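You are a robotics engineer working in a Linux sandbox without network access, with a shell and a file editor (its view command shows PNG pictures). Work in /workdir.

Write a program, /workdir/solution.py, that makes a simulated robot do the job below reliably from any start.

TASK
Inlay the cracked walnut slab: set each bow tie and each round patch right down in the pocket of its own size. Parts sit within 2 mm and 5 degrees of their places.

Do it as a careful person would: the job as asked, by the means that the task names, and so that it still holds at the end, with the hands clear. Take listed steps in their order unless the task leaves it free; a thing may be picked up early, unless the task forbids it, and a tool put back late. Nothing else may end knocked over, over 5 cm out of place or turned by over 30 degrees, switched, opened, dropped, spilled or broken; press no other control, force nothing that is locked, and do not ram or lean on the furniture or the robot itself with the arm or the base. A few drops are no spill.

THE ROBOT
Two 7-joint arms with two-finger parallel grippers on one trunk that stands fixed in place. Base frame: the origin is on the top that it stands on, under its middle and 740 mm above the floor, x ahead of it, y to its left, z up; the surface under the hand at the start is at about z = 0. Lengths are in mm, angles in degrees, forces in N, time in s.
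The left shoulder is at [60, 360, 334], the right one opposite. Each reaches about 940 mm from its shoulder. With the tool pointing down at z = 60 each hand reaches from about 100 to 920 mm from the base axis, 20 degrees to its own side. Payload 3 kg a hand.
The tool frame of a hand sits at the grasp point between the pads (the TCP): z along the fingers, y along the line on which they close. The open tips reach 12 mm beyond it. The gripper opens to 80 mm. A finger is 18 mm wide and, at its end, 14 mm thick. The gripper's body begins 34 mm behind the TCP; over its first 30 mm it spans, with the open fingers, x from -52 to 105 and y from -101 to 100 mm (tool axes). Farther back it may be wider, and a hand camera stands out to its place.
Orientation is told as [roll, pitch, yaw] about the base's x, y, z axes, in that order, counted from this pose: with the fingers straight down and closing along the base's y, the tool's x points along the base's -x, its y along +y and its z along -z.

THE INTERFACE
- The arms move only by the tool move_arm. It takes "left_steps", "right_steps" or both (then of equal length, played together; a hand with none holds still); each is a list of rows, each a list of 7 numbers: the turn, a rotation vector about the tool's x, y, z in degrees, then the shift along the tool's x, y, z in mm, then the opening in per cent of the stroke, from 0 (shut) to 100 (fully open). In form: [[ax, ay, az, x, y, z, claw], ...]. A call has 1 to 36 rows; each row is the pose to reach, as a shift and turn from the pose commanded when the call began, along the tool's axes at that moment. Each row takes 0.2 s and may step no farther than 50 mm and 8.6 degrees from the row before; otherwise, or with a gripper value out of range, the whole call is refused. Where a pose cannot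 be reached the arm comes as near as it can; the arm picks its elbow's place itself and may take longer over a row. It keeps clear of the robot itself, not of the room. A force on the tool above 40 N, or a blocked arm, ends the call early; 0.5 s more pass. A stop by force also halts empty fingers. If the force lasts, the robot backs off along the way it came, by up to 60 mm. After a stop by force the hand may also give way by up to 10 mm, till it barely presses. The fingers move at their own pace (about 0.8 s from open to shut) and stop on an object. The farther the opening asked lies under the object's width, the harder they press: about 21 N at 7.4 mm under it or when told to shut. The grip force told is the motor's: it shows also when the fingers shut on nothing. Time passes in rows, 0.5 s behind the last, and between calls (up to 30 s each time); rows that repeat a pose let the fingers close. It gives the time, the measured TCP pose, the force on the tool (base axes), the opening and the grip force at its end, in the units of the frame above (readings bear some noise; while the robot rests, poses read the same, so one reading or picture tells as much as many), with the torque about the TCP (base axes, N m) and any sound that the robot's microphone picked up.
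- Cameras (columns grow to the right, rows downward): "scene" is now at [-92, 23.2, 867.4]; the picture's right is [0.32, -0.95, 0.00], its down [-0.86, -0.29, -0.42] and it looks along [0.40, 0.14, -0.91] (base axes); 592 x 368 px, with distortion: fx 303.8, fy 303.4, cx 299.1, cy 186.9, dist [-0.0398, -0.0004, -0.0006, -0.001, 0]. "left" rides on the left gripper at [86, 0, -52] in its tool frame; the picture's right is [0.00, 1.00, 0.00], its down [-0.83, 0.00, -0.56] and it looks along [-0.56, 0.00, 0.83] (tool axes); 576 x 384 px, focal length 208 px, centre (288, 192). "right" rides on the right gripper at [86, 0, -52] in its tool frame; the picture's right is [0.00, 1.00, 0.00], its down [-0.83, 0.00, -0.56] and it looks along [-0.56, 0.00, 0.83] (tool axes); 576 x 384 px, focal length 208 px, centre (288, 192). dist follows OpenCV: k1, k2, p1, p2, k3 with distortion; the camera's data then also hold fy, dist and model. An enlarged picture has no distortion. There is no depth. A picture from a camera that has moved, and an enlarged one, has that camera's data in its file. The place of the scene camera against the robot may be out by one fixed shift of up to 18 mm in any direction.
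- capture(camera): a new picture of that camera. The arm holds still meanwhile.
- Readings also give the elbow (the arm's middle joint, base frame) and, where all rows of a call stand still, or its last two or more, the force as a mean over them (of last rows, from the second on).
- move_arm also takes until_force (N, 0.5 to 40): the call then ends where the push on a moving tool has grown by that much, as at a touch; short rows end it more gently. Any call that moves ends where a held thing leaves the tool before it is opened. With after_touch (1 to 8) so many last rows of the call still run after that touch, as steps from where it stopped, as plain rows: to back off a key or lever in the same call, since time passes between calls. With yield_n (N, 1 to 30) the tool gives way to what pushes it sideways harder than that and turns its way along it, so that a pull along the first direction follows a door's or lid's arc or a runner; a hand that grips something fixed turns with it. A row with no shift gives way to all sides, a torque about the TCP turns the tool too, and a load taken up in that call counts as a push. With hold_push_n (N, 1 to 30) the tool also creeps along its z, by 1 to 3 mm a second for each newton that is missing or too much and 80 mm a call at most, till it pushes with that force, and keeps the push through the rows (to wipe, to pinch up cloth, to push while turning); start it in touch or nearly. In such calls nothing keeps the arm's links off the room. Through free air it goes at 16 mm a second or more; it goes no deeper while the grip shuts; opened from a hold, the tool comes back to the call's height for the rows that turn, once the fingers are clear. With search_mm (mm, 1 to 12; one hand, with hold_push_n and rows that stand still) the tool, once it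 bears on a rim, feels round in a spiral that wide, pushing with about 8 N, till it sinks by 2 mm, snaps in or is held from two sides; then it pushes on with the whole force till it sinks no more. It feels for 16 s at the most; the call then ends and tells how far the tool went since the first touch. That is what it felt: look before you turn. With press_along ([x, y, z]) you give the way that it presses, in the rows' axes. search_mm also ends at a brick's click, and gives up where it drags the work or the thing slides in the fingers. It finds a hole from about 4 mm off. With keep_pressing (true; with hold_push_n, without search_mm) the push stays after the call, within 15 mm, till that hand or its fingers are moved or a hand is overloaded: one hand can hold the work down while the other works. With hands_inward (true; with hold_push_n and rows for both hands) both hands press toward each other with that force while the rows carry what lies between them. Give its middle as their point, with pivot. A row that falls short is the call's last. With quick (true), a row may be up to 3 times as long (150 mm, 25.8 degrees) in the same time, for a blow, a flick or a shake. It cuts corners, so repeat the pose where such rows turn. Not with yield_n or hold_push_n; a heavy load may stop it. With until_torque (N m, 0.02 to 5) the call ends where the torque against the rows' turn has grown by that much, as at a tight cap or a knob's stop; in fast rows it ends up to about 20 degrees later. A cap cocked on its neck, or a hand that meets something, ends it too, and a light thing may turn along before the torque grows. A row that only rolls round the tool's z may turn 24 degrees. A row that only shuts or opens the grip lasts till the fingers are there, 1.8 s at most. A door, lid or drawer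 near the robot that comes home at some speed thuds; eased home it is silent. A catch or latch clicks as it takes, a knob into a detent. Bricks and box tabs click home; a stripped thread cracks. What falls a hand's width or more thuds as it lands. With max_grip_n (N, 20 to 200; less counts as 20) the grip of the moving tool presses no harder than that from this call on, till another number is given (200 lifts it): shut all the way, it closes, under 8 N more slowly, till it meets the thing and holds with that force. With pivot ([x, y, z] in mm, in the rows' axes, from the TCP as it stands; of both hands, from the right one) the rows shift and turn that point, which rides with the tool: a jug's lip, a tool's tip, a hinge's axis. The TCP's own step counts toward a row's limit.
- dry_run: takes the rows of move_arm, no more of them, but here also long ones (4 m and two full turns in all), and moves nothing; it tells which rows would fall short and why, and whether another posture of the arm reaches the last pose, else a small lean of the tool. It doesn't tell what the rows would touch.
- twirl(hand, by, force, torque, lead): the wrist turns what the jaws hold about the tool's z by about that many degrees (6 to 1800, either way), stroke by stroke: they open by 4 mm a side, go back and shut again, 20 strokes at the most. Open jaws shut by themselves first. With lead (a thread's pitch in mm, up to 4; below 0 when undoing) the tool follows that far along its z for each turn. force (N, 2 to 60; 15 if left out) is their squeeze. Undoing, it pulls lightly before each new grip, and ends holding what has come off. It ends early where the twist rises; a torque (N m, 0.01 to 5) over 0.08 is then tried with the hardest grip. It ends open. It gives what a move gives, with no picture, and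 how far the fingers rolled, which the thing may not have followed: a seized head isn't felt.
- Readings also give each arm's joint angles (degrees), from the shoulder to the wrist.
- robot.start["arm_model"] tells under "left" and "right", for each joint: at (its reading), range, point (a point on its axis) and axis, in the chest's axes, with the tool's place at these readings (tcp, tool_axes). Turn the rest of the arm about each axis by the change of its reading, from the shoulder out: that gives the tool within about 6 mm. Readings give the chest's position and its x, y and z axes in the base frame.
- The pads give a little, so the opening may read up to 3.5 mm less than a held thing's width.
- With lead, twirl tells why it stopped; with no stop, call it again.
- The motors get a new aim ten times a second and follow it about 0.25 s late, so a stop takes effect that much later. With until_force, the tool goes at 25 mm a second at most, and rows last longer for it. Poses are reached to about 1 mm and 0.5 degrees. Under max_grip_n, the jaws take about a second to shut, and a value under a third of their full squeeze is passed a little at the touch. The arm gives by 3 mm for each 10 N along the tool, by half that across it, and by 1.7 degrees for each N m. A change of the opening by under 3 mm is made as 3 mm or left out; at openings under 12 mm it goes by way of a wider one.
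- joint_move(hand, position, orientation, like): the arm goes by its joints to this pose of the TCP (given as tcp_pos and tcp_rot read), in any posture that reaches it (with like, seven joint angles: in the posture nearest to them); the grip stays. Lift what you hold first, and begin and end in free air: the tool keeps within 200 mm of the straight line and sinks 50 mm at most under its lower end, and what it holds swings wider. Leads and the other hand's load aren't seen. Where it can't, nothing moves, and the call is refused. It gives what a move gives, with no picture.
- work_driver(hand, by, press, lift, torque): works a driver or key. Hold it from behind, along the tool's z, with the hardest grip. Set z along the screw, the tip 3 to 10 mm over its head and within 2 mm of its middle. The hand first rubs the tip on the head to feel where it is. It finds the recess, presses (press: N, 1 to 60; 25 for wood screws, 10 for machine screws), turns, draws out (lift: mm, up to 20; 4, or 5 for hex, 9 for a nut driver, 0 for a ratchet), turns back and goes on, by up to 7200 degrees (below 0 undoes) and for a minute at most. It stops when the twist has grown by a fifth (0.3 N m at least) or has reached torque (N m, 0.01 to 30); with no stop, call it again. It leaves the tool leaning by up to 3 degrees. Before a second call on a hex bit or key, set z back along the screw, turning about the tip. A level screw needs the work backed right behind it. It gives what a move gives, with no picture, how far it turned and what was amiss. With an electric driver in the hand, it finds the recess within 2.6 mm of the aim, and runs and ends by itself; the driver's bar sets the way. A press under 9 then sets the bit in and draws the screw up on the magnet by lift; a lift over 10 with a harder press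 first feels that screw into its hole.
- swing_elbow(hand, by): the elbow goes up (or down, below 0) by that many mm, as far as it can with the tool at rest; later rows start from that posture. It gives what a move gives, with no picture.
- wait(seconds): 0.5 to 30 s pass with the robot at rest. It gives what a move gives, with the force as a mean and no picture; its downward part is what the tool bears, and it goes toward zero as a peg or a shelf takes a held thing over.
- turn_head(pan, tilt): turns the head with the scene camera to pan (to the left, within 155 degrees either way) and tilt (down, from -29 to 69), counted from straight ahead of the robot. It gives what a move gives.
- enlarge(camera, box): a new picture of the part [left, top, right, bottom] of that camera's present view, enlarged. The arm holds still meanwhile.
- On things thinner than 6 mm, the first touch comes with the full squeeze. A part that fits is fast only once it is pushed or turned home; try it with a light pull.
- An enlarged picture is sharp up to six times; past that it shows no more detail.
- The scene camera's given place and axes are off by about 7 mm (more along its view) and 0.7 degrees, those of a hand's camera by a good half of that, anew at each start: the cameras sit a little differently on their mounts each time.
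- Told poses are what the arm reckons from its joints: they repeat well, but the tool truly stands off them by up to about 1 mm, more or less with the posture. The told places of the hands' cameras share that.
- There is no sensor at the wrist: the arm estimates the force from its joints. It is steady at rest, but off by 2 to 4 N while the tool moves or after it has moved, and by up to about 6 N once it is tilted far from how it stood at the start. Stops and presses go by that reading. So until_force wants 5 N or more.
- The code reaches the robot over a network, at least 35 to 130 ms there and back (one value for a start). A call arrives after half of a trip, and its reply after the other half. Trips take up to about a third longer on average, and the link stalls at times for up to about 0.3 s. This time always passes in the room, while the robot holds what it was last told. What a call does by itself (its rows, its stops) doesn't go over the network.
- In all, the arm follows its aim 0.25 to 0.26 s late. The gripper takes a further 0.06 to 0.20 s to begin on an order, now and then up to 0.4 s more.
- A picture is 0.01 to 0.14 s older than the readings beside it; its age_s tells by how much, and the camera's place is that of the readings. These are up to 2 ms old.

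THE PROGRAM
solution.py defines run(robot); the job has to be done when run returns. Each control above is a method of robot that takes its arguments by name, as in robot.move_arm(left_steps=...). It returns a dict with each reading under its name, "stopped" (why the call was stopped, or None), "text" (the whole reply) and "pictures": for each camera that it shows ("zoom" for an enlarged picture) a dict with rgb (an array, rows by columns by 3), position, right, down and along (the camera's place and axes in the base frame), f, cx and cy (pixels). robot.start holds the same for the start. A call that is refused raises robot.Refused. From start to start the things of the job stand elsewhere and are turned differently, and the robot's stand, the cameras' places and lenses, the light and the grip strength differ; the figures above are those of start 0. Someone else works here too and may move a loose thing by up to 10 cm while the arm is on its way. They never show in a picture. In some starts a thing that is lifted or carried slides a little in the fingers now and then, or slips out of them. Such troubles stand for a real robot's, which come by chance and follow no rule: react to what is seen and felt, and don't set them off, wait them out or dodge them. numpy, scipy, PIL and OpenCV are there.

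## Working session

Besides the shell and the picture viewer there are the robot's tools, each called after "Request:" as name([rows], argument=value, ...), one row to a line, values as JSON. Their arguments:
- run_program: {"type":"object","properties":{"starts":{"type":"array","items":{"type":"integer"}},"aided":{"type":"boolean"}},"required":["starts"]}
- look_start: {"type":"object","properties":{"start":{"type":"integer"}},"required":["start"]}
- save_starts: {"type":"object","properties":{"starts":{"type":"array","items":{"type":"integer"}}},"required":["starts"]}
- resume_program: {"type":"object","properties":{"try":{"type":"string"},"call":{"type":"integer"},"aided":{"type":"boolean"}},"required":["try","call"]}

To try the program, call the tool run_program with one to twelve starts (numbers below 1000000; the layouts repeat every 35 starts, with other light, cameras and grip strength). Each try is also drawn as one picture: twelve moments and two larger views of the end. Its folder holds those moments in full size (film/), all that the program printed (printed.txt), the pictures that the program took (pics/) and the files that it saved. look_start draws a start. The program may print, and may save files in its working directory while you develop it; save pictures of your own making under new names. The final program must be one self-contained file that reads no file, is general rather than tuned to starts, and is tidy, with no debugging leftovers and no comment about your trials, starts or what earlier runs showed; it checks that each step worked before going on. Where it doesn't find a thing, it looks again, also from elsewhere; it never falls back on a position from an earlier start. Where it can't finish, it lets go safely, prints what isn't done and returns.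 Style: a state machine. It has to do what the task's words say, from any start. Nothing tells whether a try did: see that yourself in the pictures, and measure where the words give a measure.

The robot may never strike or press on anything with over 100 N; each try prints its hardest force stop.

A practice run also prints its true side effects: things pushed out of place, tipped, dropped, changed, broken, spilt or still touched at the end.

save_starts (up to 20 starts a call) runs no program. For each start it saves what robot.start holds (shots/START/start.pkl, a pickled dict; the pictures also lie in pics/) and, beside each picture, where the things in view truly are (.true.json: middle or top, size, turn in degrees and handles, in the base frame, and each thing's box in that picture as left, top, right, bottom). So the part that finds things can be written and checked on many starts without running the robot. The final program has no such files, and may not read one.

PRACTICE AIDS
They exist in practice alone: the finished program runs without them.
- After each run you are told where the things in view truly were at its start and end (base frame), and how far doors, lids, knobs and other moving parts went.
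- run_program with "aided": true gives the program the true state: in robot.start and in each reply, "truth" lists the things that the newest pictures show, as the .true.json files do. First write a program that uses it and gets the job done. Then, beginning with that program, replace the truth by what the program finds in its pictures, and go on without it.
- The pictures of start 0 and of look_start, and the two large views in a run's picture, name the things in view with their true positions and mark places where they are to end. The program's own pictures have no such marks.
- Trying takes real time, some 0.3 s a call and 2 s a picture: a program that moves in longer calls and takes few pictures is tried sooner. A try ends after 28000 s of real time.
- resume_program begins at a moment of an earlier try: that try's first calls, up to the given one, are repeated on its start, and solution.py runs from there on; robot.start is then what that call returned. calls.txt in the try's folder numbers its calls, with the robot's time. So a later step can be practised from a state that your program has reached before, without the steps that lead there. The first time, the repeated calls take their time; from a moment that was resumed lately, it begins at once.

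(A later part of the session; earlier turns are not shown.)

Request:
run_program(starts=[3,11,13,15,19,23,29,30])

```text
start 3: the program ran to its end; ended at 844 s after 605 calls; force stops 0; side effects: none; picture: runs/018_start3/film.png
truly, at the start (base frame, mm): maple bow tie middle [280.0, -529.0, 11.0], turned -102.0 degrees; maple bow tie middle [108.0, 46.0, 11.0], turned -79.0 degrees; maple bow tie middle [334.0, 122.0, 11.0], turned -77.0 degrees; maple bow tie middle [405.0, -519.0, 11.0], turned -116.0 degrees; maple bow tie middle [393.0, 139.0, 11.0], turned -111.0 degrees; maple bow tie middle [283.0, 152.0, 11.0], turned -89.0 degrees; maple bow tie middle [340.0, -492.0, 11.0], turned -80.0 degrees; round red patch middle [194.0, 150.0, 11.0], turned -73.0 degrees; round red patch middle [278.0, -617.0, 11.0], turned 26.0 degrees; round red patch middle [421.0, 216.0, 11.0], turned 73.0 degrees; round red patch middle [127.0, 160.0, 11.0], turned 126.0 degrees; leaflet middle [593.0, -110.0, 133.0], turned -83.0 degrees; cracked walnut slab middle [310.0, -190.0, 21.0], turned -90.0 degrees
truly, at the end (base frame, mm): maple bow tie middle [304.0, 7.0, 40.0], turned -176.0 degrees; maple bow tie middle [316.0, -52.0, 40.0], turned 172.0 degrees; maple bow tie middle [324.0, -162.0, 40.0], turned 175.0 degrees; maple bow tie middle [319.0, -108.0, 40.0], turned -173.0 degrees; maple bow tie middle [338.0, -268.0, 40.0], turned -12.0 degrees; maple bow tie middle [337.0, -216.0, 40.0], turned 10.0 degrees; maple bow tie middle [336.0, -366.0, 40.0], turned -15.0 degrees; maple bow tie middle [334.0, -318.0, 40.0], turned -172.0 degrees; round red patch middle [232.0, -60.0, 40.0], turned -72.0 degrees; round red patch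 middle [384.0, -325.0, 40.0], turned -6.0 degrees; round red patch middle [242.0, -240.0, 40.0], turned -4.0 degrees; round red patch middle [240.0, -380.0, 40.0], turned 140.0 degrees; round red patch middle [393.0, -85.0, 40.0], turned -85.0 degrees; cracked walnut slab middle [310.0, -190.0, 21.0], turned -90.0 degrees; leaflet middle [593.0, -110.0, 133.0], turned -83.0 degrees; foot holder middle [457.0, 760.0, 11.0], turned -90.0 degrees

start 11: the program ran to its end; ended at 1335 s after 947 calls; force stops 1, the hardest at 45 N; side effects: none; picture: runs/018_start11/film.png
truly, at the start (base frame, mm): maple bow tie middle [240.0, -527.0, 11.0], turned -98.0 degrees; maple bow tie middle [80.0, 77.0, 11.0], turned -77.0 degrees; maple bow tie middle [326.0, 133.0, 11.0], turned -86.0 degrees; maple bow tie middle [543.0, -466.0, 11.0], turned -19.0 degrees; maple bow tie middle [380.0, 148.0, 11.0], turned -97.0 degrees; maple bow tie middle [232.0, 100.0, 11.0], turned -86.0 degrees; maple bow tie middle [383.0, -519.0, 11.0], turned 168.0 degrees; round red patch middle [207.0, 212.0, 11.0], turned -68.0 degrees; round red patch middle [442.0, -523.0, 11.0], turned 44.0 degrees; round red patch middle [329.0, 213.0, 11.0], turned 77.0 degrees; round red patch middle [279.0, 152.0, 11.0], turned 96.0 degrees; leaflet middle [592.0, -158.0, 133.0], turned -88.0 degrees; cracked walnut slab middle [310.0, -190.0, 21.0], turned -90.0 degrees
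truly, at the end (base frame, mm): maple bow tie middle [304.0, 7.0, 40.0], turned 4.0 degrees; maple bow tie middle [316.0, -52.0, 40.0], turned 172.0 degrees; maple bow tie middle [324.0, -162.0, 40.0], turned 175.0 degrees; maple bow tie middle [319.0, -108.0, 40.0], turned -173.0 degrees; maple bow tie middle [338.0, -268.0, 40.0], turned -12.0 degrees; maple bow tie middle [337.0, -216.0, 40.0], turned -170.0 degrees; maple bow tie middle [336.0, -366.0, 40.0], turned -15.0 degrees; maple bow tie middle [333.0, -318.0, 40.0], turned -172.0 degrees; round red patch middle [232.0, -60.0, 40.0], turned -98.0 degrees; round red patch middle [384.0, -325.0, 40.0], turned 44.0 degrees; round red patch middle [242.0, -240.0, 40.0], turned 135.0 degrees; round red patch middle [240.0, -380.0, 40.0], turned 106.0 degrees; round red patch middle [393.0, -85.0, 40.0], turned 97.0 degrees; cracked walnut slab middle [310.0, -190.0, 21.0], turned -90.0 degrees; leaflet middle [592.0, -158.0, 133.0], turned -88.0 degrees; foot holder middle [457.0, 760.0, 11.0], turned -90.0 degrees

start 13: the program ran to its end; ended at 1163 s after 811 calls; force stops 2, the hardest at 40 N; side effects: none; picture: runs/018_start13/film.png
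truly, at the start (base frame, mm): maple bow tie middle [280.0, -535.0, 11.0], turned -108.0 degrees; maple bow tie middle [127.0, 71.0, 11.0], turned -83.0 degrees; maple bow tie middle [343.0, 111.0, 11.0], turned -88.0 degrees; maple bow tie middle [423.0, -513.0, 11.0], turned -76.0 degrees; maple bow tie middle [451.0, 137.0, 11.0], turned -115.0 degrees; maple bow tie middle [276.0, 116.0, 11.0], turned -104.0 degrees; maple bow tie middle [368.0, -482.0, 11.0], turned -80.0 degrees; round red patch middle [240.0, 228.0, 11.0], turned -119.0 degrees; round red patch middle [362.0, -569.0, 11.0], turned 24.0 degrees; round red patch middle [401.0, 240.0, 11.0], turned 96.0 degrees; round red patch middle [54.0, 181.0, 11.0], turned 161.0 degrees; leaflet middle [614.0, -160.0, 133.0], turned -91.0 degrees; cracked walnut slab middle [310.0, -190.0, 21.0], turned -90.0 degrees
truly, at the end (base frame, mm): maple bow tie middle [304.0, 7.0, 40.0], turned -176.0 degrees; maple bow tie middle [316.0, -52.0, 40.0], turned 172.0 degrees; maple bow tie middle [324.0, -162.0, 40.0], turned -5.0 degrees; maple bow tie middle [319.0, -108.0, 40.0], turned 7.0 degrees; maple bow tie middle [339.0, -268.0, 40.0], turned -12.0 degrees; maple bow tie middle [337.0, -216.0, 40.0], turned 10.0 degrees; maple bow tie middle [334.0, -318.0, 40.0], turned 8.0 degrees; maple bow tie middle [336.0, -366.0, 40.0], turned -15.0 degrees; round red patch middle [232.0, -60.0, 40.0], turned -117.0 degrees; round red patch middle [384.0, -325.0, 40.0], turned -1.0 degrees; round red patch middle [242.0, -240.0, 40.0], turned 84.0 degrees; round red patch middle [393.0, -85.0, 40.0], turned -71.0 degrees; round red patch middle [240.0, -380.0, 40.0], turned -174.0 degrees; cracked walnut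 slab middle [310.0, -190.0, 21.0], turned -90.0 degrees; leaflet middle [614.0, -160.0, 133.0], turned -91.0 degrees; foot holder middle [457.0, 760.0, 11.0], turned -90.0 degrees

start 15: the program ran to its end; ended at 774 s after 568 calls; force stops 1, the hardest at 43 N; side effects: none; picture: runs/018_start15/film.png
truly, at the start (base frame, mm): maple bow tie middle [280.0, -509.0, 11.0], turned -73.0 degrees; maple bow tie middle [117.0, 121.0, 11.0], turned -96.0 degrees; maple bow tie middle [221.0, 161.0, 11.0], turned -85.0 degrees; maple bow tie middle [430.0, -496.0, 11.0], turned -89.0 degrees; maple bow tie middle [467.0, 99.0, 11.0], turned -95.0 degrees; maple bow tie middle [356.0, 135.0, 11.0], turned -78.0 degrees; maple bow tie middle [347.0, -504.0, 11.0], turned -92.0 degrees; round red patch middle [276.0, 204.0, 11.0], turned -76.0 degrees; round red patch middle [409.0, -602.0, 11.0], turned 42.0 degrees; round red patch middle [467.0, 225.0, 11.0], turned 42.0 degrees; round red patch middle [65.0, 185.0, 11.0], turned -162.0 degrees; leaflet middle [614.0, -206.0, 133.0], turned -90.0 degrees; cracked walnut slab middle [310.0, -190.0, 21.0], turned -90.0 degrees
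truly, at the end (base frame, mm): maple bow tie middle [305.0, 5.0, 40.0], turned -176.0 degrees; maple bow tie middle [317.0, -55.0, 40.0], turned 172.0 degrees; maple bow tie middle [319.0, -111.0, 40.0], turned -173.0 degrees; maple bow tie middle [324.0, -164.0, 40.0], turned -5.0 degrees; maple bow tie middle [337.0, -218.0, 40.0], turned -170.0 degrees; maple bow tie middle [338.0, -270.0, 40.0], turned -12.0 degrees; maple bow tie middle [335.0, -368.0, 40.0], turned -15.0 degrees; maple bow tie middle [333.0, -321.0, 40.0], turned -172.0 degrees; round red patch middle [233.0, -62.0, 40.0], turned -75.0 degrees; round red patch middle [384.0, -328.0, 40.0], turned -92.0 degrees; round red patch middle [242.0, -242.0, 40.0], turned 41.0 degrees; round red patch middle [239.0, -382.0, 40.0], turned -18.0 degrees; round red patch middle [393.0, -88.0, 40.0], turned -133.0 degrees; cracked walnut slab middle [310.0, -192.0, 21.0], turned -90.0 degrees; leaflet middle [614.0, -206.0, 133.0], turned -90.0 degrees

start 19: the program ran to its end; ended at 934 s after 689 calls; force stops 0; side effects: none; picture: runs/018_start19/film.png
truly, at the start (base frame, mm): maple bow tie middle [261.0, -246.0, 11.0], turned -80.0 degrees; maple bow tie middle [332.0, 441.0, 11.0], turned -70.0 degrees; maple bow tie middle [397.0, -192.0, 11.0], turned -98.0 degrees; maple bow tie middle [137.0, -192.0, 11.0], turned -58.0 degrees; maple bow tie middle [405.0, 455.0, 11.0], turned -107.0 degrees; maple bow tie middle [274.0, 408.0, 11.0], turned -82.0 degrees; maple bow tie middle [322.0, -184.0, 11.0], turned -109.0 degrees; round red patch middle [284.0, 519.0, 11.0], turned -7.0 degrees; round red patch middle [292.0, -377.0, 11.0], turned 36.0 degrees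; round red patch middle [400.0, -292.0, 11.0], turned -16.0 degrees; round red patch middle [423.0, 517.0, 11.0], turned 55.0 degrees; round red patch middle [313.0, 571.0, 11.0], turned -13.0 degrees; leaflet middle [586.0, 204.0, 133.0], turned -87.0 degrees; cracked walnut slab middle [310.0, 110.0, 21.0], turned -90.0 degrees
truly, at the end (base frame, mm): maple bow tie middle [302.0, 307.0, 40.0], turned 4.0 degrees; maple bow tie middle [314.0, 248.0, 40.0], turned 172.0 degrees; maple bow tie middle [318.0, 192.0, 40.0], turned -173.0 degrees; maple bow tie middle [323.0, 138.0, 40.0], turned 175.0 degrees; maple bow tie middle [337.0, 32.0, 40.0], turned 168.0 degrees; maple bow tie middle [336.0, 84.0, 40.0], turned -170.0 degrees; maple bow tie middle [333.0, -18.0, 40.0], turned -172.0 degrees; maple bow tie middle [335.0, -66.0, 40.0], turned -15.0 degrees; round red patch middle [230.0, 239.0, 40.0], turned -155.0 degrees; round red patch middle [383.0, -25.0, 40.0], turned 96.0 degrees; round red patch middle [241.0, 59.0, 40.0], turned -16.0 degrees; round red patch middle [391.0, 215.0, 40.0], turned -64.0 degrees; round red patch middle [239.0, -80.0, 40.0], turned -73.0 degrees; cracked walnut slab middle [308.0, 110.0, 21.0], turned -90.0 degrees; leaflet middle [586.0, 204.0, 133.0], turned -87.0 degrees

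start 23: the program ran to its end; ended at 735 s after 542 calls; force stops 0; side effects: none; picture: runs/018_start23/film.png
truly, at the start (base frame, mm): maple bow tie middle [291.0, -516.0, 11.0], turned -96.0 degrees; maple bow tie middle [84.0, 83.0, 11.0], turned -83.0 degrees; maple bow tie middle [466.0, 124.0, 11.0], turned -117.0 degrees; maple bow tie middle [420.0, -551.0, 11.0], turned -86.0 degrees; maple bow tie middle [384.0, 174.0, 11.0], turned -103.0 degrees; maple bow tie middle [171.0, 115.0, 11.0], turned -131.0 degrees; maple bow tie middle [342.0, -495.0, 11.0], turned -96.0 degrees; round red patch middle [327.0, 102.0, 11.0], turned -119.0 degrees; round red patch middle [354.0, -567.0, 11.0], turned -21.0 degrees; round red patch middle [269.0, 181.0, 11.0], turned 31.0 degrees; round red patch middle [67.0, 215.0, 11.0], turned 178.0 degrees; leaflet middle [588.0, -198.0, 133.0], turned -87.0 degrees; cracked walnut slab middle [310.0, -190.0, 21.0], turned -90.0 degrees
truly, at the end (base frame, mm): maple bow tie middle [304.0, 7.0, 40.0], turned -176.0 degrees; maple bow tie middle [316.0, -52.0, 40.0], turned -8.0 degrees; maple bow tie middle [324.0, -162.0, 40.0], turned -5.0 degrees; maple bow tie middle [319.0, -108.0, 40.0], turned 7.0 degrees; maple bow tie middle [338.0, -268.0, 40.0], turned -12.0 degrees; maple bow tie middle [337.0, -216.0, 40.0], turned 10.0 degrees; maple bow tie middle [336.0, -366.0, 40.0], turned -15.0 degrees; maple bow tie middle [334.0, -318.0, 40.0], turned 8.0 degrees; round red patch middle [232.0, -60.0, 40.0], turned 88.0 degrees; round red patch middle [384.0, -325.0, 40.0], turned -86.0 degrees; round red patch middle [242.0, -240.0, 40.0], turned -50.0 degrees; round red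 patch middle [240.0, -380.0, 40.0], turned -29.0 degrees; round red patch middle [393.0, -85.0, 40.0], turned 89.0 degrees; cracked walnut slab middle [310.0, -190.0, 21.0], turned -90.0 degrees; leaflet middle [588.0, -198.0, 133.0], turned -87.0 degrees; foot holder middle [457.0, 760.0, 11.0], turned -90.0 degrees

start 29: the program ran to its end; ended at 753 s after 532 calls; force stops 0; side effects: none; picture: runs/018_start29/film.png
truly, at the start (base frame, mm): maple bow tie middle [278.0, -564.0, 11.0], turned -99.0 degrees; maple bow tie middle [115.0, 19.0, 11.0], turned -99.0 degrees; maple bow tie middle [346.0, 132.0, 11.0], turned -96.0 degrees; maple bow tie middle [407.0, -517.0, 11.0], turned -91.0 degrees; maple bow tie middle [434.0, 125.0, 11.0], turned -31.0 degrees; maple bow tie middle [238.0, 103.0, 11.0], turned -132.0 degrees; maple bow tie middle [351.0, -503.0, 11.0], turned -89.0 degrees; round red patch middle [154.0, 167.0, 11.0], turned 123.0 degrees; round red patch middle [441.0, -594.0, 11.0], turned 40.0 degrees; round red patch middle [233.0, 160.0, 11.0], turned 88.0 degrees; round red patch middle [136.0, 224.0, 11.0], turned 83.0 degrees; leaflet middle [617.0, -186.0, 133.0], turned -87.0 degrees; cracked walnut slab middle [310.0, -190.0, 21.0], turned -90.0 degrees
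truly, at the end (base frame, mm): maple bow tie middle [303.0, 8.0, 40.0], turned 4.0 degrees; maple bow tie middle [316.0, -52.0, 40.0], turned 172.0 degrees; maple bow tie middle [323.0, -162.0, 40.0], turned -5.0 degrees; maple bow tie middle [319.0, -108.0, 40.0], turned 7.0 degrees; maple bow tie middle [337.0, -216.0, 40.0], turned -170.0 degrees; maple bow tie middle [338.0, -267.0, 40.0], turned 168.0 degrees; maple bow tie middle [336.0, -365.0, 40.0], turned 165.0 degrees; maple bow tie middle [333.0, -317.0, 40.0], turned -172.0 degrees; round red patch middle [232.0, -59.0, 40.0], turned -177.0 degrees; round red patch middle [384.0, -325.0, 40.0], turned 123.0 degrees; round red patch middle [242.0, -240.0, 40.0], turned -80.0 degrees; round red patch middle [393.0, -84.0, 40.0], turned -63.0 degrees; round red patch middle [240.0, -380.0, 40.0], turned 113.0 degrees; cracked walnut slab middle [309.0, -190.0, 21.0], turned -90.0 degrees; leaflet middle [617.0, -186.0, 133.0], turned -87.0 degrees; foot holder middle [457.0, 760.0, 11.0], turned -90.0 degrees

start 30: the program ran to its end; ended at 874 s after 633 calls; force stops 0; side effects: none; picture: runs/018_start30/film.png
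truly, at the start (base frame, mm): maple bow tie middle [269.0, -550.0, 11.0], turned -98.0 degrees; maple bow tie middle [111.0, 5.0, 11.0], turned -60.0 degrees; maple bow tie middle [354.0, 142.0, 11.0], turned -90.0 degrees; maple bow tie middle [530.0, -481.0, 11.0], turned -55.0 degrees; maple bow tie middle [407.0, 147.0, 11.0], turned -112.0 degrees; maple bow tie middle [233.0, 107.0, 11.0], turned -103.0 degrees; maple bow tie middle [407.0, -493.0, 11.0], turned -74.0 degrees; round red patch middle [161.0, 159.0, 11.0], turned -85.0 degrees; round red patch middle [337.0, -587.0, 11.0], turned 23.0 degrees; round red patch middle [213.0, 165.0, 11.0], turned 67.0 degrees; round red patch middle [177.0, 277.0, 11.0], turned 172.0 degrees; leaflet middle [610.0, -89.0, 133.0], turned -84.0 degrees; cracked walnut slab middle [310.0, -190.0, 21.0], turned -90.0 degrees
truly, at the end (base frame, mm):
```

```bash
cd /workdir; cat > dev/sum.sh <<'E'
#!/bin/bash
for d in "$@"; do echo "--- $d"; grep -nE "^[0-9]+ mm|REFUSED|TRACE|Stopped|Not seated|All parts|== (EXAMINE|CHECK|SURVEY|INSPECT|SET_DOWN)|not in sight|don't agree|above 40|blocked|thud|out of reach" $d/log.txt | sed -E 's/joint_move REFUSED (.{25}).*/REF \1/; s/== //; s/ \(.(tie|round).*//' | cut -c1-150 | tr '\n' '|'; echo; done
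E
chmod +x dev/sum.sh; dev/sum.sh runs/018_*
```

```text
--- runs/018_start11
61:SURVEY |91:96 mm bow tie: no longer where it was|166:SET_DOWN|296:SET_DOWN|435:SET_DOWN|764:#538 REF it found no way there; no|766:20 mm round patch: no way to the pocket|767:SET_DOWN|813:#576 REF it found no way there; no|838:20 mm round patch: stands 0.2 mm off its seat|851:EXAMINE|857:#607 REF it found no way there; no|862:#612 REF it found no way there; no|864:#614 REF it found no way there; no|928:20 mm round patch: didn't go in|944:20 mm round patch: didn't go in|946:#670 REF it found no way there; no|948:20 mm round patch: no way to the pocket|949:SET_DOWN|1010:20 mm round patch: its pocket is not in sight|1012:SET_DOWN|1029:CHECK_SLAB|1087:INSPECT|1092:SURVEY|1134:20 mm round patch: no grip on it|1145:EXAMINE|1151:#822 REF it found no way there; no|1156:#827 REF it found no way there; no|1158:#829 REF it found no way there; no|1196:20 mm round patch: no grip on it|1207:EXAMINE|1213:#871 REF it found no way there; no|1215:#873 REF it found no way there; no|1220:#878 REF it found no way there; no|1253:20 mm round patch: no grip on it|1263:EXAMINE|1273:#917 REF it found no way there; no|1304:INSPECT|1311:All parts are seated.|
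--- runs/018_start13
62:SURVEY |104:96 mm bow tie: slipped out of the fingers|114:EXAMINE|132:EXAMINE|165:SET_DOWN|209:SET_DOWN|213:96 mm bow tie: slipped out of the fingers|376:72 mm bow tie: slipped out of the fingers|385:EXAMINE|421:SET_DOWN|468:SET_DOWN|688:#484 REF it found no way there; no|692:#488 REF it found no way there; no|755:35 mm round patch: didn't go in|914:20 mm round patch: didn't go in|931:20 mm round patch: didn't go in|933:20 mm round patch: this grip doesn't reach the pocket|934:SET_DOWN|960:20 mm round patch: no longer where it was|984:20 mm round patch: no longer where it was|1042:SURVEY|1068:EXAMINE|1107:SET_DOWN|1127:20 mm round patch: has shifted|1168:INSPECT|1174:All parts are seated.|
--- runs/018_start15
62:SURVEY |237:72 mm bow tie: slipped out of the fingers|320:60 mm bow tie: slipped out of the fingers|334:EXAMINE|352:60 mm bow tie: out of reach|713:INSPECT|720:SURVEY|755:SET_DOWN|826:INSPECT|833:All parts are seated.|
--- runs/018_start19
62:SURVEY |90:EXAMINE |94:EXAMINE |98:EXAMINE |125:EXAMINE |217:SET_DOWN|361:#265 REF it found no way there; no|364:#268 REF it found no way there; no|368:#272 REF it found no way there; no|371:#275 REF it found no way there; no|373:72 mm bow tie: no way to the pocket|374:SET_DOWN|456:SET_DOWN|516:SURVEY|565:SET_DOWN|642:48 mm bow tie: its pocket is not in sight|644:SET_DOWN|656:CHECK_SLAB|980:INSPECT|986:All parts are seated.|
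--- runs/018_start23
65:SURVEY |188:72 mm bow tie: no longer where it was|363:SET_DOWN|511:#365 REF it found no way there; no|768:INSPECT|774:All parts are seated.|
--- runs/018_start29
64:SURVEY |150:SET_DOWN|370:SET_DOWN|757:INSPECT|765:All parts are seated.|
--- runs/018_start3
61:SURVEY |139:84 mm bow tie: no longer where it was|166:84 mm bow tie: slipped out of the fingers|195:SET_DOWN|368:SET_DOWN|446:SET_DOWN|789:20 mm round patch: didn't go in|865:INSPECT|872:All parts are seated.|
--- runs/018_start30
61:SURVEY |153:SET_DOWN|188:84 mm bow tie: slipped out of the fingers|304:72 mm bow tie: slipped out of the fingers|330:SET_DOWN|333:72 mm bow tie: slipped out of the fingers|360:SET_DOWN|438:SET_DOWN|522:SET_DOWN|613:#422 REF it found no way there; no|618:#427 REF it found no way there; no|880:#602 t838.2 move_ r {'until_force': 10} [178.5, 275.2, 37.2] [-0.1, -15.0, 120.1] F [-0.1, -1.2, 0.9] w 36.1 q [74, 40, 6, 111, 20, 18, -60] ["rig|882:20 mm round patch: the fingers don't get round it|925:INSPECT|931:All parts are seated.|
```

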